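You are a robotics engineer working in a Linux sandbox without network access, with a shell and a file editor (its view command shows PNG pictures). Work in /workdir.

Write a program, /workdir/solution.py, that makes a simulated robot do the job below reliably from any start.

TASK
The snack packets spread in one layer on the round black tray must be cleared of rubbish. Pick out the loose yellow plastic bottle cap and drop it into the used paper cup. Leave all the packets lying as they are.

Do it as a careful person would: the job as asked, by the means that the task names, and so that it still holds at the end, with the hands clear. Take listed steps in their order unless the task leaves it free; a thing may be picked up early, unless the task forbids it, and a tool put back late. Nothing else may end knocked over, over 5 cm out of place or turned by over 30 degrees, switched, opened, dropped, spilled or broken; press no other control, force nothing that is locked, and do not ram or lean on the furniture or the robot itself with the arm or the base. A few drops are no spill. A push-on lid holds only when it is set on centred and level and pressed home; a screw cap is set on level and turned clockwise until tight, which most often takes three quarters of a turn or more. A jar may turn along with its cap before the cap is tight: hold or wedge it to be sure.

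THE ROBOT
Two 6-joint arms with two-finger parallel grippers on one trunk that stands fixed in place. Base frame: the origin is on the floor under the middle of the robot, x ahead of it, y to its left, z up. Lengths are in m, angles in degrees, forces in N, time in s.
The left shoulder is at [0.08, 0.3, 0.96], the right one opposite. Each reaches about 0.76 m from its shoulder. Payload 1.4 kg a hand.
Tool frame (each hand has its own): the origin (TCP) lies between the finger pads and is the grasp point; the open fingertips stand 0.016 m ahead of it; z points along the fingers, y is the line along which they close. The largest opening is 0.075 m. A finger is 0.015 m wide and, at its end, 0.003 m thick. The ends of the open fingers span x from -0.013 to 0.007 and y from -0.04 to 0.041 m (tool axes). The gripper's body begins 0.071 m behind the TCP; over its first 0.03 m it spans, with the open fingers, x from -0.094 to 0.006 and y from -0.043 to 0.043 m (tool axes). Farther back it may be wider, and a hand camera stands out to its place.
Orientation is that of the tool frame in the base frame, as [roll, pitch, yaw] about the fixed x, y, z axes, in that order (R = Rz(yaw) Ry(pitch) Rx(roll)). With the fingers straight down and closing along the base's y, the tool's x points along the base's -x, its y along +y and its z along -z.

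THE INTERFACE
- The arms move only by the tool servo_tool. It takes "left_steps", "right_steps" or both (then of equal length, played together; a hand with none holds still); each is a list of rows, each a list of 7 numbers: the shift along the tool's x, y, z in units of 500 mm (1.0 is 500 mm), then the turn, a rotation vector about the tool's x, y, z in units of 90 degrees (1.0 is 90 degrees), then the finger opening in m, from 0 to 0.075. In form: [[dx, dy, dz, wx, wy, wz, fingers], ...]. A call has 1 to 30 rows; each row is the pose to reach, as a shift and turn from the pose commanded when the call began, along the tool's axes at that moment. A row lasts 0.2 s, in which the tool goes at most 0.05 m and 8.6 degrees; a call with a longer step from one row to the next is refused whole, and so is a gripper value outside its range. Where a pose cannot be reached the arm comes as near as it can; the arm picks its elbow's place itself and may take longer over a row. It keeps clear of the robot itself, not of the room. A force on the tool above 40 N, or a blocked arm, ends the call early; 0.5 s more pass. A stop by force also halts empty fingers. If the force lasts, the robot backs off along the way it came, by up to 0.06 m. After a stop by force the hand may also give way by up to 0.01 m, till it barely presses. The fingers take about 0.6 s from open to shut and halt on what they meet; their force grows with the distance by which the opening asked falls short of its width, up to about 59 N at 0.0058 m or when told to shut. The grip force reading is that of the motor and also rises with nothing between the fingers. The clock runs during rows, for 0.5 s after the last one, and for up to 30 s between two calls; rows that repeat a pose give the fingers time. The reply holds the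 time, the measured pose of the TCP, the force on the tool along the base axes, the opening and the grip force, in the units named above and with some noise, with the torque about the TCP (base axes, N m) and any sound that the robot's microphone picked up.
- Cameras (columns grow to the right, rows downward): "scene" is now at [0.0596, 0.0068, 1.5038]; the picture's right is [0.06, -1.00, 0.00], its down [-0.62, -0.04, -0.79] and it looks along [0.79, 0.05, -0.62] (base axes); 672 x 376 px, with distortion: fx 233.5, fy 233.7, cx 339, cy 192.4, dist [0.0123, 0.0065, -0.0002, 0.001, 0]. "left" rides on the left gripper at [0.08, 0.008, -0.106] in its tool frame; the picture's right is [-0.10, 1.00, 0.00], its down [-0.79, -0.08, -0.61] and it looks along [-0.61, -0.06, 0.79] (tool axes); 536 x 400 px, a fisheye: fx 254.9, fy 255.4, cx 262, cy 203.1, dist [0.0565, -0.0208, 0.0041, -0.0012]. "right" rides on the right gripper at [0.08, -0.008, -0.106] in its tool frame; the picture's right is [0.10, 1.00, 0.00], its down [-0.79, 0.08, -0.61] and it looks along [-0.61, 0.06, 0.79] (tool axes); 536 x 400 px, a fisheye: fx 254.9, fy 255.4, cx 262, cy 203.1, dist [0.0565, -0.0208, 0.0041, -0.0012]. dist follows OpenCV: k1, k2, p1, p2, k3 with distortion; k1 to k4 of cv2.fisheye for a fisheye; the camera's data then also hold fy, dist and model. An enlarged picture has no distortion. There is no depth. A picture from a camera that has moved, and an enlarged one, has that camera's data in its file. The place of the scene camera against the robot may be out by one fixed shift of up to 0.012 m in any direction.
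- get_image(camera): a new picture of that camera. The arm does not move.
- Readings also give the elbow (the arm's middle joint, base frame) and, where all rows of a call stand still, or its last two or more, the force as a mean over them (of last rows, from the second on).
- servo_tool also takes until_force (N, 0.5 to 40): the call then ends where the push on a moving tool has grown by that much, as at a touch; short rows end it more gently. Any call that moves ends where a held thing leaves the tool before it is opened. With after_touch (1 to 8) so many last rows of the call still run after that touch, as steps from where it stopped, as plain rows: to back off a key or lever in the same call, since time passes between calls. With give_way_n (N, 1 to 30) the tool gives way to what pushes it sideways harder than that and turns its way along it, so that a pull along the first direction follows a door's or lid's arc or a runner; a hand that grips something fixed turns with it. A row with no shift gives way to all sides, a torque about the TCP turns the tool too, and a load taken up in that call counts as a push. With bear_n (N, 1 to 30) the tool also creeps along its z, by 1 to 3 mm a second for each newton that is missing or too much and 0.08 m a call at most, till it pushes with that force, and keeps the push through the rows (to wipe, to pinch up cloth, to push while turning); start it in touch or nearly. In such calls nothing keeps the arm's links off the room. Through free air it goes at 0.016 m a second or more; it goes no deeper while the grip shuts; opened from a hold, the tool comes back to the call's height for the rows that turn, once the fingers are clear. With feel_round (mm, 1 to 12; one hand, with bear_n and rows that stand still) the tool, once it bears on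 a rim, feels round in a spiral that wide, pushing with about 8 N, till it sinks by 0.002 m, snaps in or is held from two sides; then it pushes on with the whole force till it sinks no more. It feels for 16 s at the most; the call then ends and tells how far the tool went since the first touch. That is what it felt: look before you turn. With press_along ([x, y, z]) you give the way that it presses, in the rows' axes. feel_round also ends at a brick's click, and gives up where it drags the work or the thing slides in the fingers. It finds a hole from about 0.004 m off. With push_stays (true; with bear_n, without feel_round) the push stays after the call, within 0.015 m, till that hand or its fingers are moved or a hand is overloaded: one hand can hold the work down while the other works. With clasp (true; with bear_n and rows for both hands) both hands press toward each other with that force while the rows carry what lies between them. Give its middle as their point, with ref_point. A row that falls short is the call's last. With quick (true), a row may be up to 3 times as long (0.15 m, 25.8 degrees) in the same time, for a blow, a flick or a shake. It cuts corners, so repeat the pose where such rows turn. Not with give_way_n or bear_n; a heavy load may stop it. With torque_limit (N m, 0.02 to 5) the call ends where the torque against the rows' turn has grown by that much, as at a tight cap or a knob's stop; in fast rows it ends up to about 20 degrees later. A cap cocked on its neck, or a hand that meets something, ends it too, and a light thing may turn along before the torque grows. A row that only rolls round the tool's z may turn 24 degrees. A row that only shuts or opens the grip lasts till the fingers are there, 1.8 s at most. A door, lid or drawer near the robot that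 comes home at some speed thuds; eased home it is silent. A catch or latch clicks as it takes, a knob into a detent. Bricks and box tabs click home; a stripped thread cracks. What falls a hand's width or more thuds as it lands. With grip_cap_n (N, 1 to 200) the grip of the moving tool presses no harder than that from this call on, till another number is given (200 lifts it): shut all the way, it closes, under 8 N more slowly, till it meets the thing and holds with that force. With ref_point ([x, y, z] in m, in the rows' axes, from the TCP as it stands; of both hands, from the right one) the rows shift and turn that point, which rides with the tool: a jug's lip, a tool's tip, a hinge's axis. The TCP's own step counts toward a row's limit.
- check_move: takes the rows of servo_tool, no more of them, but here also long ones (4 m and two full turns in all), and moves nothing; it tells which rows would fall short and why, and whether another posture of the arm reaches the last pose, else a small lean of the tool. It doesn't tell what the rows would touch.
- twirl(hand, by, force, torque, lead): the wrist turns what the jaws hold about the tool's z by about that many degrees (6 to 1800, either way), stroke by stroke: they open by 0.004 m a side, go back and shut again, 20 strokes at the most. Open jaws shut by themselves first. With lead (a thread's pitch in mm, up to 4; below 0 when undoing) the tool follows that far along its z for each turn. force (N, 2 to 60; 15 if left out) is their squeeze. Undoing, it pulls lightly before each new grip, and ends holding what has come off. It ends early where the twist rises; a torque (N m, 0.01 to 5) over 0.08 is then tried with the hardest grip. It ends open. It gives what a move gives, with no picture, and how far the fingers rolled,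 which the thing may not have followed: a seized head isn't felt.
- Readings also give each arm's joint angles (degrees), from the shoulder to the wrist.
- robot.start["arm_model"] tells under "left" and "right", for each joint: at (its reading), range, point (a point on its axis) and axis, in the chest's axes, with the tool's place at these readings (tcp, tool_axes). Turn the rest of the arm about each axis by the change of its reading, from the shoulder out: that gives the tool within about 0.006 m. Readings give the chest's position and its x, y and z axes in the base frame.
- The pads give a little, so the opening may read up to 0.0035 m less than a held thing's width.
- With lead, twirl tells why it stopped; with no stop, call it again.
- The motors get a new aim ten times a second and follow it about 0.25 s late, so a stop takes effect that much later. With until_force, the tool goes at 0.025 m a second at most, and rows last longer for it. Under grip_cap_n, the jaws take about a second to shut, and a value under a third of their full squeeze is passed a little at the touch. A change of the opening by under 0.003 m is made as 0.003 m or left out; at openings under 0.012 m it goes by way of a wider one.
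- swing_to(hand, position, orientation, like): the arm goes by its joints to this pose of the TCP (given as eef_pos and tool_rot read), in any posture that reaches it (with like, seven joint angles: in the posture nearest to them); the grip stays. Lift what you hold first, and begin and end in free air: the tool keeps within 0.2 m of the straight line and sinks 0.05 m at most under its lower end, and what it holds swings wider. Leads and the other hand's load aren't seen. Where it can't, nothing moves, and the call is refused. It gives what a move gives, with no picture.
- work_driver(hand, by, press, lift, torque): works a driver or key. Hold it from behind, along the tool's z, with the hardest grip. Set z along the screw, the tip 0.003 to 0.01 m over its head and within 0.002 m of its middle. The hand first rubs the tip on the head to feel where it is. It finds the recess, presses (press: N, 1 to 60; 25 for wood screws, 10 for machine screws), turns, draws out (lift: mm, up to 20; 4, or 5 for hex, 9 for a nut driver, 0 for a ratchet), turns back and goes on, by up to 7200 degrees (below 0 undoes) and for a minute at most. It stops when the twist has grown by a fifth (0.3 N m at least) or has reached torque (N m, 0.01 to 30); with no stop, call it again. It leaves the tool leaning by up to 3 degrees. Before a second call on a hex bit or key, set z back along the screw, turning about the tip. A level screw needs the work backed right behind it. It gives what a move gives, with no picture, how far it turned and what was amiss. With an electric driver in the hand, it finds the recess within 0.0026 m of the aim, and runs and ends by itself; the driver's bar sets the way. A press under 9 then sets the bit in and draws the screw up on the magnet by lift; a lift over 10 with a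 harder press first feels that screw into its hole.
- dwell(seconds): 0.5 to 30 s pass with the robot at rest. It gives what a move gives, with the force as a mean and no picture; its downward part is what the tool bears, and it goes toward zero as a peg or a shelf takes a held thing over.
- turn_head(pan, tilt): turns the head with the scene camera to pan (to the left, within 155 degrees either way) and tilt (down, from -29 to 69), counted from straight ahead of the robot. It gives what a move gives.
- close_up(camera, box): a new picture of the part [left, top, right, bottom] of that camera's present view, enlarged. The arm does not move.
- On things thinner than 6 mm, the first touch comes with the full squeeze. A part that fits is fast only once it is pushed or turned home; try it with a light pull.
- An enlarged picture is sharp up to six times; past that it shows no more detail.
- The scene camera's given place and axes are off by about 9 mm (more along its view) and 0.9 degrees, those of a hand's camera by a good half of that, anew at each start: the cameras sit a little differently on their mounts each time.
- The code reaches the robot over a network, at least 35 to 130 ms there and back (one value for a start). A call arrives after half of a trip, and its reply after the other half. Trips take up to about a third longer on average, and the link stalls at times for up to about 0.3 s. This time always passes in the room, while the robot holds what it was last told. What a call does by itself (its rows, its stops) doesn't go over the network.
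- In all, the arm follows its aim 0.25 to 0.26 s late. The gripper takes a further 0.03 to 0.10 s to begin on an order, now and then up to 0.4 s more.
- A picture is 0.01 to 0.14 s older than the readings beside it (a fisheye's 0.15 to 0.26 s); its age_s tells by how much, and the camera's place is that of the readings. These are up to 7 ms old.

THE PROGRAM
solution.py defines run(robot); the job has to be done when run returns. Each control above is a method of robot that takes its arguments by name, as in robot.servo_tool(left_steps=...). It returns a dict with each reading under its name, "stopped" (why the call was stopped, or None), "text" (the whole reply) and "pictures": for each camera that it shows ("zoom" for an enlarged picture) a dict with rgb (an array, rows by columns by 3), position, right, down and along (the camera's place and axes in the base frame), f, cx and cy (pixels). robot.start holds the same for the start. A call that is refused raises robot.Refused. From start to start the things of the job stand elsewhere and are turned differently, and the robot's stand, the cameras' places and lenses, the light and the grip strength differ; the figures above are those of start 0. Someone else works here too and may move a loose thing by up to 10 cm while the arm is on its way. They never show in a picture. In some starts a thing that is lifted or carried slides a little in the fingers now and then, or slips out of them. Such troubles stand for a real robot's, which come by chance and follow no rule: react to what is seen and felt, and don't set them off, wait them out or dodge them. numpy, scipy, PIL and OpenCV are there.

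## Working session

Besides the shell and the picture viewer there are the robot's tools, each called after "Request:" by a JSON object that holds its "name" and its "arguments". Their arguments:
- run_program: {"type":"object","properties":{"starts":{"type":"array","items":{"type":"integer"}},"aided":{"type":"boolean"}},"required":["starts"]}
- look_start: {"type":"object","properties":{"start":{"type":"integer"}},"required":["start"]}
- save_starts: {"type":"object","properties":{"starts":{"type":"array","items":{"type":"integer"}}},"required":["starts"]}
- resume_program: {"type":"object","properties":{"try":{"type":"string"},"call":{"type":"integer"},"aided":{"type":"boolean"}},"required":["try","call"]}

Start 0 reads:
clock: 0.0
left_eef_pos: [0.3968, 0.3008, 0.8849]
left_tool_rot: [-179.7, 0.0, 179.9]
left_wrist_force: [0.2, 0.4, -0.9]
left_ft_torque: [0.02, 0.0, -0.01]
left_opening: 0.0751
left_gripper_force: 0.2
left_joint angles: [-0.2, 26.7, 0.0, 93.3, 59.9, 89.7, -0.3]
left_elbow: [0.1991, 0.3, 1.196]
right_eef_pos: [0.3963, -0.3012, 0.884]
right_tool_rot: [179.6, -0.2, 180.0]
right_wrist_force: [0.5, -0.1, -0.6]
right_ft_torque: [0.01, 0.0, 0.03]
right_opening: 0.0751
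right_gripper_force: 0.0
right_joint angles: [-0.3, 26.8, 0.0, 93.4, 60.0, 89.6, -0.3]
right_elbow: [0.1991, -0.301, 1.1961]
chest position: [0.0001, -0.0, 0.9601]
chest axes: [[1.0, 0.0, 0.0], [0.0, 1.0, 0.0], [0.0, 0.0, 1.0]]
head pan, tilt: [3.7, 38.1]
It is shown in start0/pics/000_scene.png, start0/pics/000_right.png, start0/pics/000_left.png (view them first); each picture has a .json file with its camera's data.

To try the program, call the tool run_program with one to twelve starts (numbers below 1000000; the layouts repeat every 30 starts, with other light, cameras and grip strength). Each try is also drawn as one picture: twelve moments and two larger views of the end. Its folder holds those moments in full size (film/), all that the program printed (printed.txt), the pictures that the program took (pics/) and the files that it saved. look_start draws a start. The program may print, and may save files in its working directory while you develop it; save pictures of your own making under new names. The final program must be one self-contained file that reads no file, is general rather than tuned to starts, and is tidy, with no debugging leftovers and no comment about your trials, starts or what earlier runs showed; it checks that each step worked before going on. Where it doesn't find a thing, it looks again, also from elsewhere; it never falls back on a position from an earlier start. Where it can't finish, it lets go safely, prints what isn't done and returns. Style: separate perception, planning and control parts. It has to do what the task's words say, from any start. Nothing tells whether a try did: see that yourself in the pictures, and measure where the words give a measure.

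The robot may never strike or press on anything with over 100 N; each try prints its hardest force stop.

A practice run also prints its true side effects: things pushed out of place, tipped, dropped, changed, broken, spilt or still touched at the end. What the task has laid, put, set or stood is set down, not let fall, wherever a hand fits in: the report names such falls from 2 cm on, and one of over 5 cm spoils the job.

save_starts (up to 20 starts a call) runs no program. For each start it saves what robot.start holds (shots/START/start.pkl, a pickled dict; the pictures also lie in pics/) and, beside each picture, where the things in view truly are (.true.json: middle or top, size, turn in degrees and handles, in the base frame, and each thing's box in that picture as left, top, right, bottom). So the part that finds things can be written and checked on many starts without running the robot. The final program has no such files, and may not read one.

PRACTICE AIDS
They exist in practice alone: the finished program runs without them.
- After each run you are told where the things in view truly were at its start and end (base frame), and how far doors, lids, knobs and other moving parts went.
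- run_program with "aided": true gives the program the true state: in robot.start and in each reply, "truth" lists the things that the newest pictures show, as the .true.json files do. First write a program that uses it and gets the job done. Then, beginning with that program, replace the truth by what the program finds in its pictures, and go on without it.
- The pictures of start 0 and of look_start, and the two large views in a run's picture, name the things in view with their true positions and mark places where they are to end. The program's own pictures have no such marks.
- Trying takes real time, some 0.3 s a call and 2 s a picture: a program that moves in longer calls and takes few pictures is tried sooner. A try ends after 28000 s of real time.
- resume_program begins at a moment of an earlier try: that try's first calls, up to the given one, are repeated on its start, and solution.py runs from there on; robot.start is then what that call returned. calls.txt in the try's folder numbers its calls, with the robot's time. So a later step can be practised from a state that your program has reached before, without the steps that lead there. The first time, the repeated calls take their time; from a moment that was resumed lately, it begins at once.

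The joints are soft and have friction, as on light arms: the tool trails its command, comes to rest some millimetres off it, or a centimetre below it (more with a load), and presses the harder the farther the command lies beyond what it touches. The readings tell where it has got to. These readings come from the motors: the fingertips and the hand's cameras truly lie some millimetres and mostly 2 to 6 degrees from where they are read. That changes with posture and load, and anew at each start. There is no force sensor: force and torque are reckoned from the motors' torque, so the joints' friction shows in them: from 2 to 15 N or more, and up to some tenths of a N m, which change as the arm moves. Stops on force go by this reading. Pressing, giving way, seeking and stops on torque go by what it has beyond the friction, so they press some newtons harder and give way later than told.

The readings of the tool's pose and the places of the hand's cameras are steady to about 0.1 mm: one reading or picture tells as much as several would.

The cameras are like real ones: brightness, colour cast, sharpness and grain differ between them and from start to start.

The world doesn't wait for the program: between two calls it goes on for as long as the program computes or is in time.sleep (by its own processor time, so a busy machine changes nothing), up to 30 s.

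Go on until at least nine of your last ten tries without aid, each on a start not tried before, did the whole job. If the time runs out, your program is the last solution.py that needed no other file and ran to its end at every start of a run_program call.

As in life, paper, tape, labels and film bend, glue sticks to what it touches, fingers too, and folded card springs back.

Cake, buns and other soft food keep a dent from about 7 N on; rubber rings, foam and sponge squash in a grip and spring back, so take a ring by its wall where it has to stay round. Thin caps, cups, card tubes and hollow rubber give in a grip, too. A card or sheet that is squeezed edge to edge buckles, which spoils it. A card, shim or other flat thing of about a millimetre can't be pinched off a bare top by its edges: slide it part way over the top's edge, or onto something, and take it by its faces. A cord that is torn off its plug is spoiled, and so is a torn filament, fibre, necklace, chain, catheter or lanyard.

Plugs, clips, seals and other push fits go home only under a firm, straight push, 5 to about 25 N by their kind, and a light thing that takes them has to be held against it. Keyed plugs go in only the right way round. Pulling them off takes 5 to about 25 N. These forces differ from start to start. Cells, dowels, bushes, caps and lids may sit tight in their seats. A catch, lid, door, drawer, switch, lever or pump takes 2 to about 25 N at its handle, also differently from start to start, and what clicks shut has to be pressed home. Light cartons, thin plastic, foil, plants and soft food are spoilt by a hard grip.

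```bash
cd /workdir; ls -laR . | head -50; cat start0/pics/*.json; nproc; python3 -c "import cv2,scipy,numpy;print(cv2.__version__,scipy.__version__,numpy.__version__)"
```

```text
.:
total 16
drwxr-xr-x  4 agent agent 4096 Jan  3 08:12 .
drwxr-xr-x 22 root  root  4096 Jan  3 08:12 ..
drwxr-xr-x  2 agent agent 4096 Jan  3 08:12 pics
drwxr-xr-x  3 agent agent 4096 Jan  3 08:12 start0

./pics:
total 8
drwxr-xr-x 2 agent agent 4096 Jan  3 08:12 .
drwxr-xr-x 4 agent agent 4096 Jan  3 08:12 ..

./start0:
total 12
drwxr-xr-x 3 agent agent 4096 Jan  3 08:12 .
drwxr-xr-x 4 agent agent 4096 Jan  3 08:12 ..
drwxr-xr-x 2 agent agent 4096 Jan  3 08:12 pics

./start0/pics:
total 924
drwxr-xr-x 2 agent agent   4096 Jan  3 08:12 .
drwxr-xr-x 3 agent agent   4096 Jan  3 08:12 ..
-rw-r--r-- 1 agent agent    275 Jan  1  1970 000_left.json
-rw-r--r-- 1 agent agent 268092 Jan  1  1970 000_left.png
-rw-r--r-- 1 agent agent    275 Jan  1  1970 000_right.json
-rw-r--r-- 1 agent agent 256408 Jan  1  1970 000_right.png
-rw-r--r-- 1 agent agent    275 Jan  1  1970 000_scene.json
-rw-r--r-- 1 agent agent 393676 Jan  1  1970 000_scene.png
{"position": [0.3172, 0.3094, 0.9915], "right": [0.0989, 0.9951, -0.0031], "down": [0.7862, -0.0762, 0.6132], "along": [0.61, -0.0631, -0.7899], "f": 254.9, "cx": 262.0, "cy": 203.1, "fy": 255.4, "dist": [0.0565, -0.0208, 0.0041, -0.0012], "model": "fisheye", "age_s": 0.199}{"position": [0.3165, -0.311, 0.9908], "right": [-0.0976, 0.9952, 0.0074], "down": [0.7882, 0.0728, 0.6111], "along": [0.6075, 0.0655, -0.7916], "f": 254.9, "cx": 262.0, "cy": 203.1, "fy": 255.4, "dist": [0.0565, -0.0208, 0.0041, -0.0012], "model": "fisheye", "age_s": 0.224}{"position": [0.0596, 0.0068, 1.5038], "right": [0.0643, -0.9979, 0.0], "down": [-0.6155, -0.0397, -0.7871], "along": [0.7855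, 0.0506, -0.6168], "f": 233.5, "cx": 339.0, "cy": 192.4, "fy": 233.7, "dist": [0.0123, 0.0065, -0.0002, 0.001, 0], "model": "radial", "age_s": 0.046}2
4.12.0 1.16.1 2.3.5
```

View /workdir/start0/pics/000_scene.png

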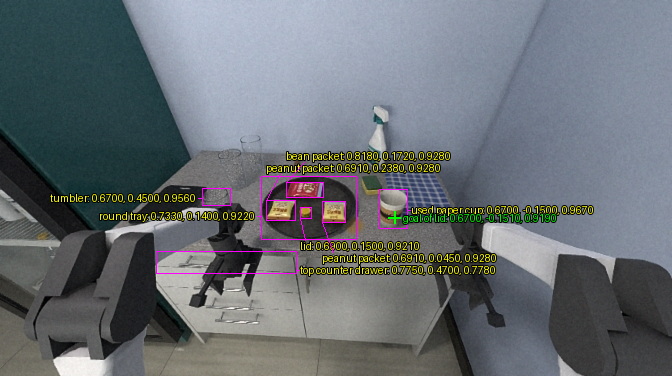

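View /workdir/start0/pics/000_right.png

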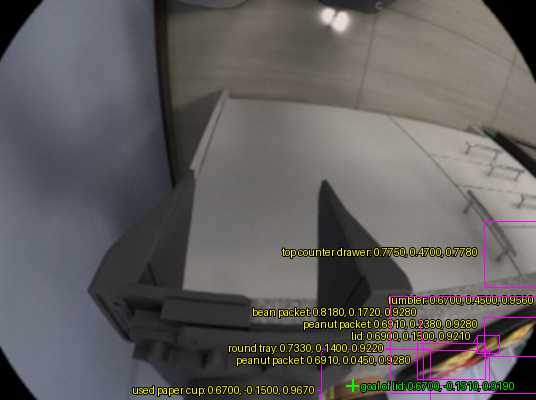

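View /workdir/start0/pics/000_left.png

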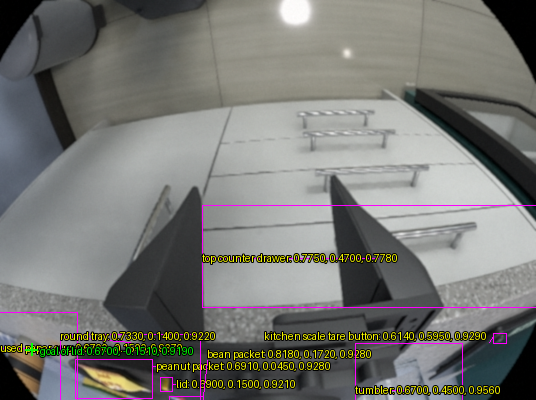

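Request:
{"name": "save_starts", "arguments": {"starts": [0,1,2,3,4,5,6,7,8,9,10,11,12,13,14,15,16,17,18,19]}}

```text
shots/0: start.pkl, pics/000_scene.true.json, pics/000_right.true.json, pics/000_left.true.json
shots/1: start.pkl, pics/000_scene.true.json, pics/000_right.true.json, pics/000_left.true.json
shots/2: start.pkl, pics/000_scene.true.json, pics/000_right.true.json, pics/000_left.true.json
shots/3: start.pkl, pics/000_scene.true.json, pics/000_right.true.json, pics/000_left.true.json
shots/4: start.pkl, pics/000_scene.true.json, pics/000_right.true.json, pics/000_left.true.json
shots/5: start.pkl, pics/000_scene.true.json, pics/000_right.true.json, pics/000_left.true.json
shots/6: start.pkl, pics/000_scene.true.json, pics/000_right.true.json, pics/000_left.true.json
shots/7: start.pkl, pics/000_scene.true.json, pics/000_right.true.json, pics/000_left.true.json
shots/8: start.pkl, pics/000_scene.true.json, pics/000_right.true.json, pics/000_left.true.json
shots/9: start.pkl, pics/000_scene.true.json, pics/000_right.true.json, pics/000_left.true.json
shots/10: start.pkl, pics/000_scene.true.json, pics/000_right.true.json, pics/000_left.true.json
shots/11: start.pkl, pics/000_scene.true.json, pics/000_right.true.json, pics/000_left.true.json
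shots/12: start.pkl, pics/000_scene.true.json, pics/000_right.true.json, pics/000_left.true.json
shots/13: start.pkl, pics/000_scene.true.json, pics/000_right.true.json, pics/000_left.true.json
shots/14: start.pkl, pics/000_scene.true.json, pics/000_right.true.json, pics/000_left.true.json
shots/15: start.pkl, pics/000_scene.true.json, pics/000_right.true.json, pics/000_left.true.json
shots/16: start.pkl, pics/000_scene.true.json, pics/000_right.true.json, pics/000_left.true.json
shots/17: start.pkl, pics/000_scene.true.json, pics/000_right.true.json, pics/000_left.true.json
shots/18: start.pkl, pics/000_scene.true.json, pics/000_right.true.json, pics/000_left.true.json
shots/19: start.pkl, pics/000_scene.true.json, pics/000_right.true.json, pics/000_left.true.json
```

```bash
cd /workdir; ls shots/0 shots/0/pics; cat shots/0/pics/000_scene.true.json; python3 -c "
import pickle
d=pickle.load(open('shots/0/start.pkl','rb'))
for k,v in d.items():
    if k=='pictures':
        for c,p in v.items(): print(c,{a:(b if a!='rgb' else (b.shape,b.dtype)) for a,b in p.items()})
    else: print(k,repr(v))
"
```

```text
shots/0:
pics
start.pkl

shots/0/pics:
000_left.json
000_left.png
000_left.true.json
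000_right.json
000_right.png
000_right.true.json
000_scene.json
000_scene.png
000_scene.true.json
{"time_s": 0.0, "things": [{"name": "lid", "centre": [0.69, 0.15, 0.921], "size": [0.041, 0.041, 0.015], "yaw": 0.0, "tilt": 0, "foot_top_z": [0.914, 0.929], "box": [300, 207, 311, 218]}, {"name": "used paper cup", "centre": [0.67, -0.15, 0.967], "size": [0.09, 0.088, 0.112], "yaw": 0.0, "tilt": 1, "foot_top_z": [0.909, 1.024], "box": [379, 189, 407, 228]}, {"name": "peanut packet", "centre": [0.691, 0.238, 0.928], "size": [0.08, 0.029, 0.108], "yaw": 90.0, "tilt": 90, "foot_top_z": [0.914, 0.943], "box": [266, 200, 295, 220]}, {"name": "peanut packet", "centre": [0.691, 0.045, 0.928], "size": [0.08, 0.029, 0.108], "yaw": 90.0, "tilt": 90, "foot_top_z": [0.914, 0.943], "box": [322, 201, 345, 222]}, {"name": "bean packet", "centre": [0.818, 0.172, 0.928], "size": [0.1, 0.029, 0.135], "yaw": 1.0, "tilt": 90, "foot_top_z": [0.914, 0.943], "box": [286, 182, 323, 197]}, {"name": "tumbler", "centre": [0.67, 0.45, 0.956], "size": [0.08, 0.078, 0.092], "yaw": 0.0, "tilt": 0, "foot_top_z": [0.91, 1.002], "box": [202, 188, 230, 205]}, {"name": "kitchen scale tare button", "centre": [0.614, 0.595, 0.929], "handles": [[0.614, 0.595, 0.931]], "moves": "slides", "axis": [0.0, 0.0, -1.0], "now": -0.0, "shut_open": [0.0, 0.002]}, {"name": "round tray", "centre": [0.733, 0.14, 0.922], "size": [0.35, 0.35, 0.024], "yaw": 0.0, "tilt": 0, "foot_top_z": [0.91, 0.934], "box": [261, 176, 356, 239]}, {"name": "top counter drawer", "centre": [0.775, 0.47, 0.778], "handles": [[0.53, 0.47, 0.796]], "moves": "slides", "axis": [-1.0, 0.0, 0.0], "now": 0.0, "shut_open": [0.0, 0.475], "box": [156, 251, 296, 273]}]}stopped None
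text 'clock: 0.0\nleft_eef_pos: [0.3968, 0.3008, 0.8849]\nleft_tool_rot: [-179.7, 0.0, 179.9]\nleft_wrist_force: [0.2, 0.4, -0.9]\nleft_ft_torque: [0.02, 0.0, -0.01]\nleft_opening: 0.0751\nleft_gripper_force: 0.2\nleft_joint angles: [-0.2, 26.7, 0.0, 93.3, 59.9, 89.7, -0.3]\nleft_elbow: [0.1991, 0.3, 1.196]\nright_eef_pos: [0.3963, -0.3012, 0.884]\nright_tool_rot: [179.6, -0.2, 180.0]\nright_wrist_force: [0.5, -0.1, -0.6]\nright_ft_torque: [0.01, 0.0, 0.03]\nright_opening: 0.0751\nright_gripper_force: 0.0\nright_joint angles: [-0.3, 26.8, 0.0, 93.4, 60.0, 89.6, -0.3]\nright_elbow: [0.1991, -0.301, 1.1961]\nchest position: [0.0001, -0.0, 0.9601]\nchest axes: [[1.0, 0.0, 0.0], [0.0, 1.0, 0.0], [0.0, 0.0, 1.0]]\nhead pan, tilt: [3.7, 38.1]'
clock 0.0
left_eef_pos [0.3968, 0.3008, 0.8849]
left_tool_rot [-179.7, 0.0, 179.9]
left_wrist_force [0.2, 0.4, -0.9]
left_ft_torque [0.02, 0.0, -0.01]
left_opening 0.0751
left_gripper_force 0.2
left_joint angles [-0.2, 26.7, 0.0, 93.3, 59.9, 89.7, -0.3]
left_elbow [0.1991, 0.3, 1.196]
right_eef_pos [0.3963, -0.3012, 0.884]
right_tool_rot [179.6, -0.2, 180.0]
right_wrist_force [0.5, -0.1, -0.6]
right_ft_torque [0.01, 0.0, 0.03]
right_opening 0.0751
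right_gripper_force 0.0
right_joint angles [-0.3, 26.8, 0.0, 93.4, 60.0, 89.6, -0.3]
right_elbow [0.1991, -0.301, 1.1961]
chest position [0.0001, -0.0, 0.9601]
chest axes [[1.0, 0.0, 0.0], [0.0, 1.0, 0.0], [0.0, 0.0, 1.0]]
head pan, tilt [3.7, 38.1]
scene {'position': array([0.0596, 0.0068, 1.5038]), 'right': array([ 0.0643, -0.9979,  0.    ]), 'down': array([-0.6155, -0.0397, -0.7871]), 'along': array([ 0.7855,  0.0506, -0.6168]), 'f': 233.5, 'cx': 339.0, 'cy': 192.4, 'fy': 233.7, 'dist': array([ 0.0123,  0.0065, -0.0002,  0.001 ,  0.    ]), 'model': 'radial', 'age_s': 0.046, 'rgb': ((376, 672, 3), dtype('uint8'))}
right {'position': array([ 0.3165, -0.311 ,  0.9908]), 'right': array([-0.0976,  0.9952,  0.0074]), 'down': array([0.7882, 0.0728, 0.6111]), 'along': array([ 0.6075,  0.0655, -0.7916]), 'f': 254.9, 'cx': 262.0, 'cy': 203.1, 'fy': 255.4, 'dist': array([ 0.0565, -0.0208,  0.0041, -0.0012]), 'model': 'fisheye', 'age_s': 0.224, 'rgb': ((400, 536, 3), dtype('uint8'))}
left {'position': array([0.3172, 0.3094, 0.9915]), 'right': array([ 0.0989,  0.9951, -0.0031]), 'down': array([ 0.7862, -0.0762,  0.6132]), 'along': array([ 0.61  , -0.0631, -0.7899]), 'f': 254.9, 'cx': 262.0, 'cy': 203.1, 'fy': 255.4, 'dist': array([ 0.0565, -0.0208,  0.0041, -0.0012]), 'model': 'fisheye', 'age_s': 0.199, 'rgb': ((400, 536, 3), dtype('uint8'))}
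arm_model {'left': {'at': [-0.2, 26.74, 0.0, 93.32, 59.94, 89.74, -0.32], 'range': [[-148.0, 173.0], [-88.0, 118.0], [0.0, 0.0], [2.0, 175.0], [-88.0, 88.0], [2.0, 178.0], [-118.0, 118.0]], 'point': [[0.06, 0.3, -0.0409], [0.08, 0.3, 0.0], [0.08, 0.3, 0.0], [0.1988, 0.3005, 0.2358], [0.4409, 0.3013, 0.165], [0.4804, 0.3015, 0.091], [0.4409, 0.3012, 0.0557]], 'axis': [[0.0, 0.0, -1.0], [-0.0035, 1.0, 0.0], [0.0, 0.0, 0.0], [-0.0035, 1.0, 0.0], [-0.0035, 1.0, 0.0], [1.0, 0.0035, 0.0001], [-0.0001, 0.0045, 1.0]], 'slides': [False, False, False, False, False, False, False], 'tcp': [0.3969, 0.3007, -0.0753], 'tool_axes': [[-1.0, 0.002, -0.0001], [0.002, 1.0, -0.0045], [0.0001, -0.0045, -1.0]]}, 'right': {'at': [-0.33, 26.81, 0.0, 93.41, 59.95, 89.65, -0.3], 'range': [[-148.0, 173.0], [-88.0, 118.0], [0.0, 0.0], [2.0, 175.0], [-88.0, 88.0], [2.0, 178.0], [-118.0, 118.0]], 'point': [[0.06, -0.3, -0.0409], [0.08, -0.3001, 0.0], [0.08, -0.3001, 0.0], [0.1991, -0.3008, 0.2356], [0.441, -0.3022, 0.1641], [0.4802, -0.3024, 0.09], [0.4406, -0.302, 0.0548]], 'axis': [[0.0, 0.0, 1.0], [0.0058, 1.0, 0.0], [0.0, 0.0, 0.0], [0.0058, 1.0, 0.0], [0.0058, 1.0, 0.0], [-1.0, 0.0058, 0.0031], [-0.003, 0.0061, -1.0]], 'slides': [False, False, False, False, False, False, False], 'tcp': [0.3962, -0.3012, -0.076], 'tool_axes': [[-1.0, 0.0006, 0.003], [0.0006, 1.0, 0.0061], [-0.003, 0.0061, -1.0]]}}
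```

```bash
cd /workdir; cat > sheet.py <<'E'
import json,sys,pickle
import numpy as np
from PIL import Image
ims=[]
for s in range(20):
    d=pickle.load(open(f'shots/{s}/start.pkl','rb'))
    t=json.load(open(f'shots/{s}/pics/000_scene.true.json'))
    print(s,d['left_eef_pos'],d['right_eef_pos'],d['head pan, tilt'],d['chest position'],d['pictures']['scene']['position'],d['pictures']['scene']['f'])
    for x in t['things']:
        if 'size' in x: print('    ',x['name'],x['centre'],x['size'],x['yaw'],x['tilt'],x['foot_top_z'])
    ims.append(d['pictures']['scene']['rgb'])
for k in range(0,20,6):
    g=ims[k:k+6]
    while len(g)<6: g.append(np.zeros_like(ims[0]))
    Image.fromarray(np.vstack([np.hstack(g[i:i+2]) for i in (0,2,4)])).save(f'pics/sheet{k//6}.png')
E
python3 sheet.py
```

```text
0 [0.3968, 0.3008, 0.8849] [0.3963, -0.3012, 0.884] [3.7, 38.1] [0.0001, -0.0, 0.9601] [0.0596 0.0068 1.5038] 233.5
     lid [0.69, 0.15, 0.921] [0.041, 0.041, 0.015] 0.0 0 [0.914, 0.929]
     used paper cup [0.67, -0.15, 0.967] [0.09, 0.088, 0.112] 0.0 1 [0.909, 1.024]
     peanut packet [0.691, 0.238, 0.928] [0.08, 0.029, 0.108] 90.0 90 [0.914, 0.943]
     peanut packet [0.691, 0.045, 0.928] [0.08, 0.029, 0.108] 90.0 90 [0.914, 0.943]
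     bean packet [0.818, 0.172, 0.928] [0.1, 0.029, 0.135] 1.0 90 [0.914, 0.943]
     tumbler [0.67, 0.45, 0.956] [0.08, 0.078, 0.092] 0.0 0 [0.91, 1.002]
     round tray [0.733, 0.14, 0.922] [0.35, 0.35, 0.024] 0.0 0 [0.91, 0.934]
1 [0.3964, 0.3024, 0.8847] [0.3962, -0.2999, 0.8838] [11.8, 46.6] [0.0001, -0.0, 0.9601] [0.049  0.0198 1.4888] 304.8
     lid [0.69, 0.15, 0.921] [0.041, 0.041, 0.015] 0.0 0 [0.914, 0.929]
     used paper cup [0.67, -0.15, 0.967] [0.09, 0.088, 0.112] 0.0 1 [0.909, 1.024]
     peanut packet [0.691, 0.238, 0.928] [0.08, 0.029, 0.108] 90.0 90 [0.914, 0.943]
     peanut packet [0.691, 0.045, 0.928] [0.08, 0.029, 0.108] 90.0 90 [0.914, 0.943]
     bean packet [0.818, 0.172, 0.928] [0.1, 0.029, 0.135] 1.0 90 [0.914, 0.943]
     tumbler [0.67, 0.45, 0.956] [0.08, 0.078, 0.092] 0.0 0 [0.91, 1.002]
     round tray [0.733, 0.14, 0.922] [0.35, 0.35, 0.024] 0.0 0 [0.91, 0.934]
2 [0.3965, 0.3005, 0.8855] [0.3979, -0.3007, 0.8845] [8.7, 29.1] [0.0001, -0.0, 0.9601] [0.0651 0.0169 1.5209] 230.6
     lid [0.69, 0.15, 0.921] [0.041, 0.041, 0.015] 0.0 0 [0.914, 0.929]
     used paper cup [0.67, -0.15, 0.967] [0.09, 0.088, 0.112] 0.0 1 [0.909, 1.024]
     peanut packet [0.691, 0.238, 0.928] [0.08, 0.029, 0.108] 90.0 90 [0.914, 0.943]
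     peanut packet [0.691, 0.045, 0.928] [0.08, 0.029, 0.108] 90.0 90 [0.914, 0.943]
     bean packet [0.818, 0.172, 0.928] [0.1, 0.029, 0.135] 1.0 90 [0.914, 0.943]
     tumbler [0.67, 0.45, 0.956] [0.08, 0.078, 0.092] 0.0 0 [0.91, 1.002]
     round tray [0.733, 0.14, 0.922] [0.35, 0.35, 0.024] 0.0 0 [0.91, 0.934]
3 [0.3962, 0.2988, 0.8839] [0.3965, -0.3007, 0.8841] [0.9, 29.4] [-0.0001, -0.0001, 0.9601] [0.0663 0.0018 1.5204] 253.1
     lid [0.69, 0.15, 0.921] [0.041, 0.041, 0.015] 0.0 0 [0.914, 0.929]
     used paper cup [0.67, -0.15, 0.967] [0.09, 0.088, 0.112] 0.0 1 [0.909, 1.024]
     peanut packet [0.691, 0.238, 0.928] [0.08, 0.029, 0.108] 90.0 90 [0.914, 0.943]
     peanut packet [0.691, 0.045, 0.928] [0.08, 0.029, 0.108] 90.0 90 [0.914, 0.943]
     bean packet [0.818, 0.172, 0.928] [0.1, 0.029, 0.135] 1.0 90 [0.914, 0.943]
     tumbler [0.67, 0.45, 0.956] [0.08, 0.078, 0.092] 0.0 0 [0.91, 1.002]
     round tray [0.733, 0.14, 0.922] [0.35, 0.35, 0.024] 0.0 0 [0.91, 0.934]
4 [0.3973, 0.2994, 0.8851] [0.397, -0.3001, 0.8842] [-4.2, 44.2] [-0.0002, -0.0001, 0.96] [ 0.0535 -0.0072  1.493 ] 235.5
     lid [0.69, 0.15, 0.921] [0.041, 0.041, 0.015] 0.0 0 [0.914, 0.929]
     used paper cup [0.67, -0.15, 0.967] [0.09, 0.088, 0.112] 0.0 1 [0.909, 1.024]
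     peanut packet [0.691, 0.238, 0.928] [0.08, 0.029, 0.108] 90.0 90 [0.914, 0.943]
     peanut packet [0.691, 0.045, 0.928] [0.08, 0.029, 0.108] 90.0 90 [0.914, 0.943]
     bean packet [0.818, 0.172, 0.928] [0.1, 0.029, 0.135] 1.0 90 [0.914, 0.943]
     tumbler [0.67, 0.45, 0.956] [0.08, 0.078, 0.092] 0.0 0 [0.91, 1.002]
     round tray [0.733, 0.14, 0.922] [0.35, 0.35, 0.024] 0.0 0 [0.91, 0.934]
5 [0.3978, 0.3027, 0.885] [0.3978, -0.3006, 0.8842] [-7.2, 43.1] [0.0, 0.0, 0.9601] [ 0.0541 -0.0126  1.4948] 244.7
     lid [0.69, 0.15, 0.921] [0.041, 0.041, 0.015] 0.0 0 [0.914, 0.929]
     used paper cup [0.67, -0.15, 0.967] [0.09, 0.088, 0.112] 0.0 1 [0.909, 1.024]
     peanut packet [0.691, 0.238, 0.928] [0.08, 0.029, 0.108] 90.0 90 [0.914, 0.943]
     peanut packet [0.691, 0.045, 0.928] [0.08, 0.029, 0.108] 90.0 90 [0.914, 0.943]
     bean packet [0.818, 0.172, 0.928] [0.1, 0.029, 0.135] 1.0 90 [0.914, 0.943]
     tumbler [0.67, 0.45, 0.956] [0.08, 0.078, 0.092] 0.0 0 [0.91, 1.002]
     round tray [0.733, 0.14, 0.922] [0.35, 0.35, 0.024] 0.0 0 [0.91, 0.934]
6 [0.3973, 0.2993, 0.8851] [0.3974, -0.3029, 0.8842] [16.6, 33.0] [-0.0001, 0.0002, 0.96] [0.0593 0.0313 1.5135] 255.1
     lid [0.64, 0.15, 0.921] [0.041, 0.041, 0.015] 0.0 0 [0.914, 0.929]
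     used paper cup [0.62, -0.15, 0.967] [0.09, 0.088, 0.112] 0.0 1 [0.909, 1.024]
     peanut packet [0.641, 0.238, 0.928] [0.08, 0.029, 0.108] 90.0 90 [0.914, 0.943]
     peanut packet [0.641, 0.045, 0.928] [0.08, 0.029, 0.108] 90.0 90 [0.914, 0.943]
     bean packet [0.768, 0.172, 0.928] [0.1, 0.029, 0.135] 1.0 90 [0.914, 0.943]
     tumbler [0.62, 0.45, 0.956] [0.08, 0.078, 0.092] 0.0 0 [0.91, 1.002]
     round tray [0.683, 0.14, 0.922] [0.35, 0.35, 0.024] 0.0 0 [0.91, 0.934]
     kitchen scale [0.65, 0.65, 0.919] [0.17, 0.22, 0.018] -90.0 0 [0.91, 0.928]
     pint glass [0.8, 0.46, 0.985] [0.087, 0.084, 0.15] 0.0 0 [0.91, 1.06]
7 [0.399, 0.298, 0.8852] [0.398, -0.2996, 0.884] [-18.5, 45.6] [0.0001, -0.0001, 0.96] [ 0.0471 -0.0311  1.4904] 283.3
     lid [0.69, 0.15, 0.921] [0.041, 0.041, 0.015] 0.0 0 [0.914, 0.929]
     used paper cup [0.67, -0.15, 0.967] [0.09, 0.088, 0.112] 0.0 1 [0.909, 1.024]
     peanut packet [0.691, 0.238, 0.928] [0.08, 0.029, 0.108] 90.0 90 [0.914, 0.943]
     peanut packet [0.691, 0.045, 0.928] [0.08, 0.029, 0.108] 90.0 90 [0.914, 0.943]
     bean packet [0.818, 0.172, 0.928] [0.1, 0.029, 0.135] 1.0 90 [0.914, 0.943]
     tumbler [0.67, 0.45, 0.956] [0.08, 0.078, 0.092] 0.0 0 [0.91, 1.002]
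     round tray [0.733, 0.14, 0.922] [0.35, 0.35, 0.024] 0.0 0 [0.91, 0.934]
8 [0.397, 0.2971, 0.8852] [0.3937, -0.2993, 0.8844] [-0.3, 40.3] [0.0001, -0.0001, 0.96] [ 5.7700e-02 -7.0000e-04  1.4999e+00] 263.8
     lid [0.69, 0.15, 0.921] [0.041, 0.041, 0.015] 0.0 0 [0.914, 0.929]
     used paper cup [0.67, -0.15, 0.967] [0.09, 0.088, 0.112] 0.0 1 [0.909, 1.024]
     peanut packet [0.691, 0.238, 0.928] [0.08, 0.029, 0.108] 90.0 90 [0.914, 0.943]
     peanut packet [0.691, 0.045, 0.928] [0.08, 0.029, 0.108] 90.0 90 [0.914, 0.943]
     bean packet [0.818, 0.172, 0.928] [0.1, 0.029, 0.135] 1.0 90 [0.914, 0.943]
     tumbler [0.67, 0.45, 0.956] [0.08, 0.078, 0.092] 0.0 0 [0.91, 1.002]
     round tray [0.733, 0.14, 0.922] [0.35, 0.35, 0.024] 0.0 0 [0.91, 0.934]
9 [0.398, 0.3018, 0.8853] [0.3972, -0.3008, 0.884] [-19.5, 44.5] [0.0001, -0.0, 0.96] [ 0.0477 -0.0331  1.4924] 273.8
     lid [0.69, 0.15, 0.921] [0.041, 0.041, 0.015] 0.0 0 [0.914, 0.929]
     used paper cup [0.67, -0.15, 0.967] [0.09, 0.088, 0.112] 0.0 1 [0.909, 1.024]
     peanut packet [0.691, 0.238, 0.928] [0.08, 0.029, 0.108] 90.0 90 [0.914, 0.943]
     peanut packet [0.691, 0.045, 0.928] [0.08, 0.029, 0.108] 90.0 90 [0.914, 0.943]
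     bean packet [0.818, 0.172, 0.928] [0.1, 0.029, 0.135] 1.0 90 [0.914, 0.943]
     tumbler [0.67, 0.45, 0.956] [0.08, 0.078, 0.092] 0.0 0 [0.91, 1.002]
     round tray [0.733, 0.14, 0.922] [0.35, 0.35, 0.024] 0.0 0 [0.91, 0.934]
10 [0.3969, 0.303, 0.8856] [0.3964, -0.3029, 0.8844] [-18.0, 44.6] [0.0001, -0.0, 0.96] [ 0.0484 -0.0307  1.4922] 280.6
     lid [0.69, 0.15, 0.921] [0.041, 0.041, 0.015] 0.0 0 [0.914, 0.929]
     used paper cup [0.67, -0.15, 0.967] [0.09, 0.088, 0.112] 0.0 1 [0.909, 1.024]
     peanut packet [0.691, 0.238, 0.928] [0.08, 0.029, 0.108] 90.0 90 [0.914, 0.943]
     peanut packet [0.691, 0.045, 0.928] [0.08, 0.029, 0.108] 90.0 90 [0.914, 0.943]
     bean packet [0.818, 0.172, 0.928] [0.1, 0.029, 0.135] 1.0 90 [0.914, 0.943]
     tumbler [0.67, 0.45, 0.956] [0.08, 0.078, 0.092] 0.0 0 [0.91, 1.002]
     round tray [0.733, 0.14, 0.922] [0.35, 0.35, 0.024] 0.0 0 [0.91, 0.934]
11 [0.3972, 0.2969, 0.8849] [0.3968, -0.2994, 0.8843] [4.7, 36.0] [0.0001, -0.0, 0.9599] [0.0612 0.0089 1.5078] 238.3
     lid [0.69, 0.15, 0.921] [0.041, 0.041, 0.015] 0.0 0 [0.914, 0.929]
     used paper cup [0.67, -0.15, 0.967] [0.09, 0.088, 0.112] 0.0 1 [0.909, 1.024]
     peanut packet [0.691, 0.238, 0.928] [0.08, 0.029, 0.108] 90.0 90 [0.914, 0.943]
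     peanut packet [0.691, 0.045, 0.928] [0.08, 0.029, 0.108] 90.0 90 [0.914, 0.943]
     bean packet [0.818, 0.172, 0.928] [0.1, 0.029, 0.135] 1.0 90 [0.914, 0.943]
     tumbler [0.67, 0.45, 0.956] [0.08, 0.078, 0.092] 0.0 0 [0.91, 1.002]
     round tray [0.733, 0.14, 0.922] [0.35, 0.35, 0.024] 0.0 0 [0.91, 0.934]
12 [0.3958, 0.3023, 0.8868] [0.3964, -0.3007, 0.884] [-10.7, 44.2] [0.0, 0.0, 0.9601] [ 0.0519 -0.0185  1.4929] 287.8
     lid [0.64, 0.1, 0.921] [0.041, 0.041, 0.015] 0.0 0 [0.914, 0.929]
     used paper cup [0.62, -0.2, 0.967] [0.09, 0.088, 0.112] 0.0 1 [0.909, 1.024]
     peanut packet [0.641, 0.188, 0.928] [0.08, 0.029, 0.108] 90.0 90 [0.914, 0.943]
     peanut packet [0.641, -0.005, 0.928] [0.08, 0.029, 0.108] 90.0 90 [0.914, 0.943]
     bean packet [0.768, 0.122, 0.928] [0.1, 0.029, 0.135] 1.0 90 [0.914, 0.943]
     tumbler [0.62, 0.4, 0.956] [0.08, 0.078, 0.092] 0.0 0 [0.91, 1.002]
     round tray [0.683, 0.09, 0.922] [0.35, 0.35, 0.024] 0.0 0 [0.91, 0.934]
     kitchen scale [0.65, 0.6, 0.919] [0.17, 0.22, 0.018] -90.0 0 [0.91, 0.928]
     pint glass [0.8, 0.41, 0.985] [0.087, 0.084, 0.15] 0.0 0 [0.91, 1.06]
13 [0.3978, 0.3008, 0.8854] [0.3971, -0.3025, 0.8842] [10.4, 36.5] [-0.0001, 0.0, 0.9602] [0.0594 0.0193 1.5069] 251.4
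     lid [0.64, 0.15, 0.921] [0.041, 0.041, 0.015] 0.0 0 [0.914, 0.929]
     used paper cup [0.62, -0.15, 0.967] [0.09, 0.088, 0.112] 0.0 1 [0.909, 1.024]
     peanut packet [0.641, 0.238, 0.928] [0.08, 0.029, 0.108] 90.0 90 [0.914, 0.943]
     peanut packet [0.641, 0.045, 0.928] [0.08, 0.029, 0.108] 90.0 90 [0.914, 0.943]
     bean packet [0.768, 0.172, 0.928] [0.1, 0.029, 0.135] 1.0 90 [0.914, 0.943]
     tumbler [0.62, 0.45, 0.956] [0.08, 0.078, 0.092] 0.0 0 [0.91, 1.002]
     round tray [0.683, 0.14, 0.922] [0.35, 0.35, 0.024] 0.0 0 [0.91, 0.934]
     kitchen scale [0.65, 0.65, 0.919] [0.17, 0.22, 0.018] -90.0 0 [0.91, 0.928]
     pint glass [0.8, 0.46, 0.985] [0.087, 0.084, 0.15] 0.0 0 [0.91, 1.06]
14 [0.3971, 0.3027, 0.8857] [0.3979, -0.2976, 0.8842] [-5.7, 35.0] [-0.0, 0.0, 0.9598] [ 0.0618 -0.0107  1.5096] 278.1
     lid [0.64, 0.15, 0.921] [0.041, 0.041, 0.015] 0.0 0 [0.914, 0.929]
     used paper cup [0.62, -0.15, 0.967] [0.09, 0.088, 0.112] 0.0 1 [0.909, 1.024]
     peanut packet [0.641, 0.238, 0.928] [0.08, 0.029, 0.108] 90.0 90 [0.914, 0.943]
     peanut packet [0.641, 0.045, 0.928] [0.08, 0.029, 0.108] 90.0 90 [0.914, 0.943]
     bean packet [0.768, 0.172, 0.928] [0.1, 0.029, 0.135] 1.0 90 [0.914, 0.943]
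     tumbler [0.62, 0.45, 0.956] [0.08, 0.078, 0.092] 0.0 0 [0.91, 1.002]
     round tray [0.683, 0.14, 0.922] [0.35, 0.35, 0.024] 0.0 0 [0.91, 0.934]
     kitchen scale [0.65, 0.65, 0.919] [0.17, 0.22, 0.018] -90.0 0 [0.91, 0.928]
     pint glass [0.8, 0.46, 0.985] [0.087, 0.084, 0.15] 0.0 0 [0.91, 1.06]
15 [0.3967, 0.3006, 0.8851] [0.397, -0.3031, 0.8844] [4.8, 36.7] [0.0001, 0.0, 0.9601] [0.0606 0.0089 1.5064] 271.9
     lid [0.69, 0.15, 0.921] [0.041, 0.041, 0.015] 0.0 0 [0.914, 0.929]
     used paper cup [0.67, -0.15, 0.967] [0.09, 0.088, 0.112] 0.0 1 [0.909, 1.024]
     peanut packet [0.691, 0.238, 0.928] [0.08, 0.029, 0.108] 90.0 90 [0.914, 0.943]
     peanut packet [0.691, 0.045, 0.928] [0.08, 0.029, 0.108] 90.0 90 [0.914, 0.943]
     bean packet [0.818, 0.172, 0.928] [0.1, 0.029, 0.135] 1.0 90 [0.914, 0.943]
     tumbler [0.67, 0.45, 0.956] [0.08, 0.078, 0.092] 0.0 0 [0.91, 1.002]
     round tray [0.733, 0.14, 0.922] [0.35, 0.35, 0.024] 0.0 0 [0.91, 0.934]
16 [0.3969, 0.2975, 0.8848] [0.3969, -0.2998, 0.8843] [18.3, 54.7] [-0.0003, -0.0, 0.9601] [0.0364 0.0273 1.4758] 285.7
     lid [0.64, 0.15, 0.921] [0.041, 0.041, 0.015] 0.0 0 [0.914, 0.929]
     used paper cup [0.62, -0.15, 0.967] [0.09, 0.088, 0.112] 0.0 1 [0.909, 1.024]
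     peanut packet [0.641, 0.238, 0.928] [0.08, 0.029, 0.108] 90.0 90 [0.914, 0.943]
     peanut packet [0.641, 0.045, 0.928] [0.08, 0.029, 0.108] 90.0 90 [0.914, 0.943]
     bean packet [0.768, 0.172, 0.928] [0.1, 0.029, 0.135] 1.0 90 [0.914, 0.943]
     tumbler [0.62, 0.45, 0.956] [0.08, 0.078, 0.092] 0.0 0 [0.91, 1.002]
     round tray [0.683, 0.14, 0.922] [0.35, 0.35, 0.024] 0.0 0 [0.91, 0.934]
     kitchen scale [0.65, 0.65, 0.919] [0.17, 0.22, 0.018] -90.0 0 [0.91, 0.928]
     pint glass [0.8, 0.46, 0.985] [0.087, 0.084, 0.15] 0.0 0 [0.91, 1.06]
17 [0.3977, 0.3034, 0.8855] [0.3971, -0.3011, 0.8845] [-3.3, 31.5] [-0.0, -0.0, 0.9599] [ 0.0647 -0.0063  1.5163] 259.6
     lid [0.69, 0.15, 0.921] [0.041, 0.041, 0.015] 0.0 0 [0.914, 0.929]
     used paper cup [0.67, -0.15, 0.967] [0.09, 0.088, 0.112] 0.0 1 [0.909, 1.024]
     peanut packet [0.691, 0.238, 0.928] [0.08, 0.029, 0.108] 90.0 90 [0.914, 0.943]
     peanut packet [0.691, 0.045, 0.928] [0.08, 0.029, 0.108] 90.0 90 [0.914, 0.943]
     bean packet [0.818, 0.172, 0.928] [0.1, 0.029, 0.135] 1.0 90 [0.914, 0.943]
     tumbler [0.67, 0.45, 0.956] [0.08, 0.078, 0.092] 0.0 0 [0.91, 1.002]
     round tray [0.733, 0.14, 0.922] [0.35, 0.35, 0.024] 0.0 0 [0.91, 0.934]
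18 [0.397, 0.303, 0.8855] [0.3969, -0.3006, 0.8845] [-18.4, 34.8] [-0.0, 0.0, 0.9601] [ 0.057  -0.0343  1.51  ] 247.0
     lid [0.69, 0.15, 0.921] [0.041, 0.041, 0.015] 0.0 0 [0.914, 0.929]
     used paper cup [0.67, -0.15, 0.967] [0.09, 0.088, 0.112] 0.0 1 [0.909, 1.024]
     peanut packet [0.691, 0.238, 0.928] [0.08, 0.029, 0.108] 90.0 90 [0.914, 0.943]
     peanut packet [0.691, 0.045, 0.928] [0.08, 0.029, 0.108] 90.0 90 [0.914, 0.943]
     bean packet [0.818, 0.172, 0.928] [0.1, 0.029, 0.135] 1.0 90 [0.914, 0.943]
     tumbler [0.67, 0.45, 0.956] [0.08, 0.078, 0.092] 0.0 0 [0.91, 1.002]
     round tray [0.733, 0.14, 0.922] [0.35, 0.35, 0.024] 0.0 0 [0.91, 0.934]
19 [0.3964, 0.2993, 0.8853] [0.397, -0.3004, 0.8842] [5.2, 50.5] [0.0001, -0.0001, 0.96] [0.0459 0.0083 1.4823] 306.0
     lid [0.69, 0.15, 0.921] [0.041, 0.041, 0.015] 0.0 0 [0.914, 0.929]
     used paper cup [0.67, -0.15, 0.967] [0.09, 0.088, 0.112] 0.0 1 [0.909, 1.024]
     peanut packet [0.691, 0.238, 0.928] [0.08, 0.029, 0.108] 90.0 90 [0.914, 0.943]
     peanut packet [0.691, 0.045, 0.928] [0.08, 0.029, 0.108] 90.0 90 [0.914, 0.943]
     bean packet [0.818, 0.172, 0.928] [0.1, 0.029, 0.135] 1.0 90 [0.914, 0.943]
     tumbler [0.67, 0.45, 0.956] [0.08, 0.078, 0.092] 0.0 0 [0.91, 1.002]
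     round tray [0.733, 0.14, 0.922] [0.35, 0.35, 0.024] 0.0 0 [0.91, 0.934]
```

View /workdir/pics/sheet0.png

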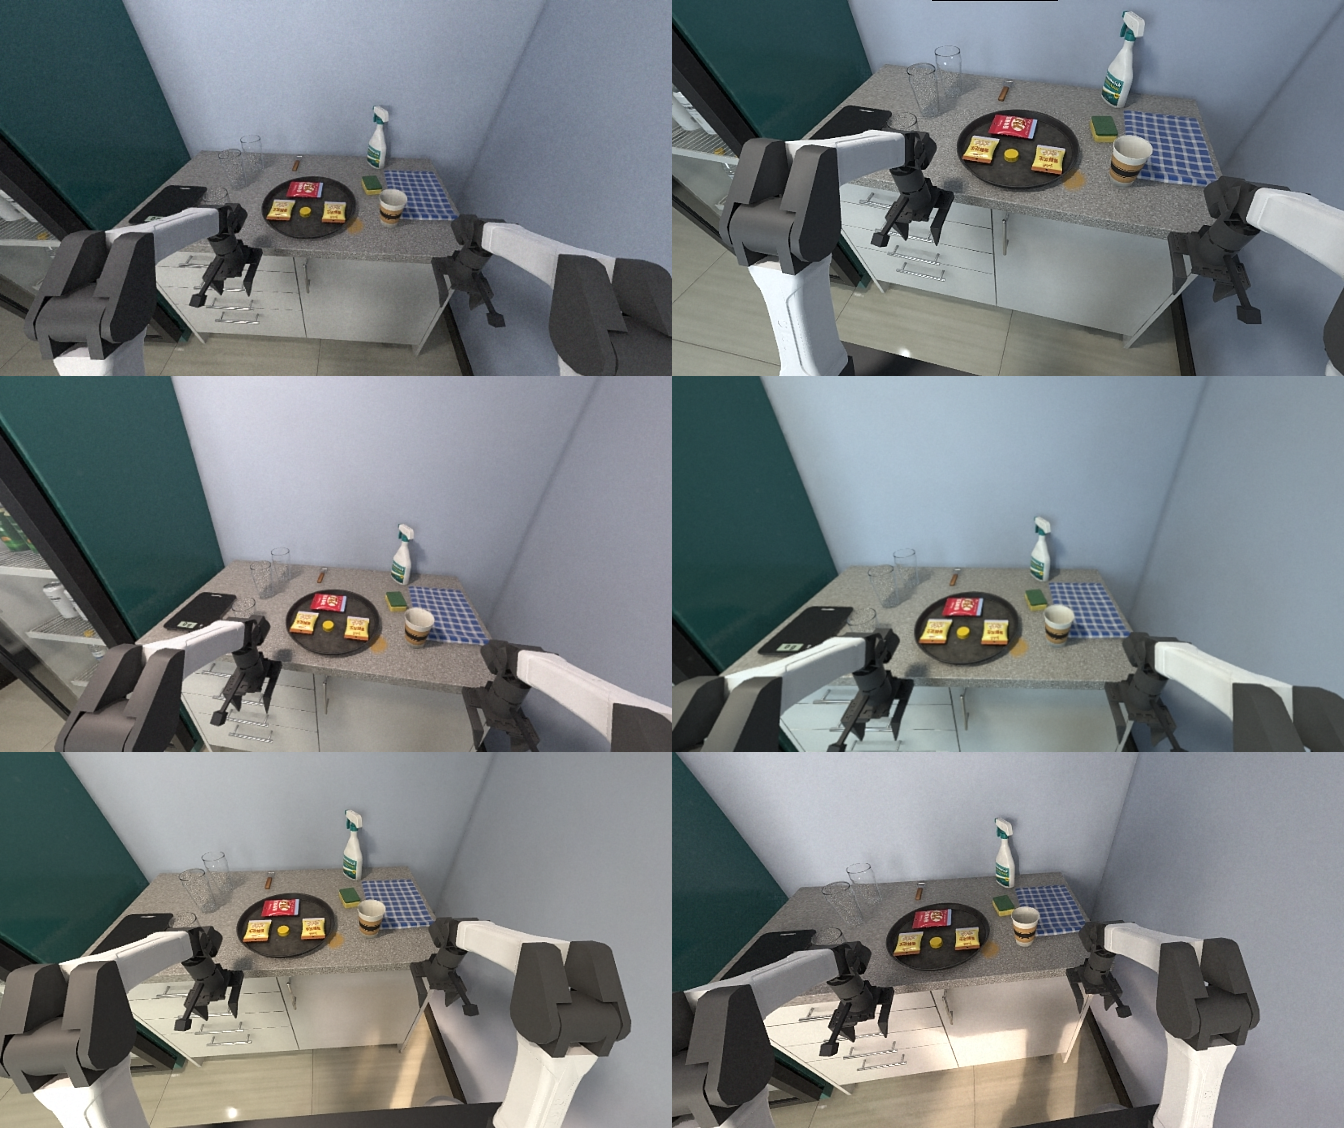

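```bash
cd /workdir; cat > solution.py <<'E'
import numpy as np, pickle
def proj(p,P):
    d=np.array(P)-p['position']; z=d@p['along']
    return p['cx']+p['f']*(d@p['right'])/z, p['cy']+p['f']*(d@p['down'])/z
def run(robot):
    r=robot.turn_head(pan=5,tilt=45)
    print(r['text']); print(r['pictures'].keys())
    p=robot.get_image(camera='scene')['pictures']['scene']
    for P,h in (([0.72,0.14,0.92],56),([0.67,-0.15,0.97],40),([0.38,0.3,0.96],60),([0.38,-0.3,0.96],60)):
        u,v=proj(p,P)
        r=robot.close_up(camera='scene',box=[int(u-h),int(v-h*0.75),int(u+h),int(v+h*0.75)])
        z=r['pictures']['zoom']
        print(r['text'],{a:(b if a!='rgb' else b.shape) for a,b in z.items()})
    r=robot.servo_tool(left_steps=[[0,0,-0.04*i/0.5,0,0,0,0.075] for i in range(1,7)])
    print(r['text']); print(r['pictures'].keys())
    r=robot.check_move(left_steps=[[-0.6,-0.3,0.3,0,0,0,0.075]])
    print(r)
    r=robot.swing_to(hand='left',position=[0.42,0.1,1.12],orientation=[-90,0,180])
    print(r['text'])
    p=robot.get_image(camera='scene')['pictures']['scene']
    u,v=proj(p,[0.42,0.18,1.12]); h=90
    r=robot.close_up(camera='scene',box=[int(u-h),int(v-h*0.75),int(u+h),int(v+h*0.75)])
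    robot.get_image(camera='left')
E
```

```text
(no output)
```

Request:
{"name": "run_program", "arguments": {"starts": [0], "aided": true}}

```text
start 0: the program ran to its end; ended at 5 s after 12 calls; force stops 0; side effects: none; picture: runs/002_start0/film.png
truly, at the start (base frame, m): lid middle [0.69, 0.15, 0.921], turned 0.0 degrees; used paper cup middle [0.67, -0.15, 0.967], turned 0.0 degrees; peanut packet middle [0.691, 0.238, 0.928], turned 90.0 degrees; peanut packet middle [0.691, 0.045, 0.928], turned 90.0 degrees; bean packet middle [0.818, 0.172, 0.928], turned 1.0 degrees; tumbler middle [0.67, 0.45, 0.956], turned 0.0 degrees; kitchen scale tare button middle [0.614, 0.595, 0.929], slid to -0.0 (shut 0.0, open 0.002); round tray middle [0.733, 0.14, 0.922], turned 0.0 degrees; top counter drawer middle [0.775, 0.47, 0.778], slid to 0.0 (shut 0.0, open 0.475)
truly, at the end (base frame, m): lid middle [0.69, 0.15, 0.921], turned 0.0 degrees; used paper cup middle [0.67, -0.15, 0.967], turned 0.0 degrees; peanut packet middle [0.691, 0.238, 0.928], turned 90.0 degrees; peanut packet middle [0.691, 0.045, 0.928], turned 90.0 degrees; bean packet middle [0.818, 0.172, 0.928], turned 1.0 degrees; round tray middle [0.733, 0.14, 0.922], turned 0.0 degrees
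truly, parts that move: kitchen scale tare button slides from 0 (shut) to 2 (open) mm: -0 at the start, -0 to -0 on the way, -0 at the end; top counter drawer slides from 0 (shut) to 475 (open) mm: 0 at the start, 0 to 0 on the way, 0 at the end
ts allow a turn about the tool's z of: [120.0, -120.0]
chest position: [0.0001, -0.0, 0.9601]
chest axes: [[1.0, 0.0, 0.0], [0.0, 1.0, 0.0], [0.0, 0.0, 1.0]]
head pan, tilt: [5.0, 45.0]
dict_keys([])
{'stopped': None, 'text': 'left hand would fall short: row 1 (row 1: joint 4 at its end (1 is at the shoulder); short by 0.322 m and 0.0 degrees; no clear posture reaches the last pose from here)', 'left hand would fall short': 'row 1 (row 1: joint 4 at its end (1 is at the shoulder); short by 0.322 m and 0.0 degrees; no clear posture reaches the last pose from here)', 'truth': [{'name': 'lid', 'centre': [0.69, 0.15, 0.921], 'size': [0.041, 0.041, 0.015], 'yaw': 0.0, 'tilt': 0, 'foot_top_z': [0.914, 0.929]}, {'name': 'used paper cup', 'centre': [0.67, -0.15, 0.967], 'size': [0.09, 0.088, 0.112], 'yaw': 0.0, 'tilt': 1, 'foot_top_z': [0.909, 1.024]}, {'name': 'peanut packet', 'centre': [0.691, 0.238, 0.928], 'size': [0.08, 0.029, 0.108], 'yaw': 90.0, 'tilt': 90, 'foot_top_z': [0.914, 0.943]}, {'name': 'peanut packet', 'centre': [0.691, 0.045, 0.928], 'size': [0.08, 0.029, 0.108], 'yaw': 90.0, 'tilt': 90, 'foot_top_z': [0.914, 0.943]}, {'name': 'bean packet', 'centre': [0.818, 0.172, 0.928], 'size': [0.1, 0.029, 0.135], 'yaw': 1.0, 'tilt': 90, 'foot_top_z': [0.914, 0.943]}, {'name': 'tumbler', 'centre': [0.67, 0.45, 0.956], 'size': [0.08, 0.078, 0.092], 'yaw': 0.0, 'tilt': 0, 'foot_top_z': [0.91, 1.002]}, {'name': 'kitchen scale tare button', 'centre': [0.614, 0.595, 0.929], 'handles': [[0.614, 0.595, 0.931]], 'moves': 'slides', 'axis':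 [0.0, 0.0, -1.0], 'now': -0.0, 'shut_open': [0.0, 0.002]}, {'name': 'round tray', 'centre': [0.733, 0.14, 0.922], 'size': [0.35, 0.35, 0.024], 'yaw': 0.0, 'tilt': 0, 'foot_top_z': [0.91, 0.934]}], 'pictures': {}}
clock: 4.4
left_eef_pos: [0.4234, 0.1009, 1.1153]
left_tool_rot: [-90.2, -0.7, -179.4]
left_wrist_force: [0.6, -0.1, -3.1]
left_ft_torque: [-0.02, 0.01, 0.06]
left_opening: 0.0751
left_gripper_force: 0.1
left_joint angles: [4.6, 17.4, 0.0, 108.1, -33.0, 5.1, 88.2]
left_elbow: [0.1588, 0.2918, 1.2119]
right_eef_pos: [0.3963, -0.3014, 0.884]
right_tool_rot: [179.6, -0.2, 179.9]
right_wrist_force: [-0.3, 0.3, 0.0]
right_ft_torque: [-0.04, -0.05, 0.03]
right_opening: 0.0751
right_gripper_force: 0.1
right_joint angles: [-0.4, 26.8, 0.0, 93.4, 60.0, 89.6, -0.3]
right_elbow: [0.1991, -0.301, 1.1961]
chest position: [0.0001, -0.0, 0.9601]
chest axes: [[1.0, 0.0, 0.0], [0.0, 1.0, 0.0], [0.0, 0.0, 1.0]]
head pan, tilt: [5.0, 45.0]
```

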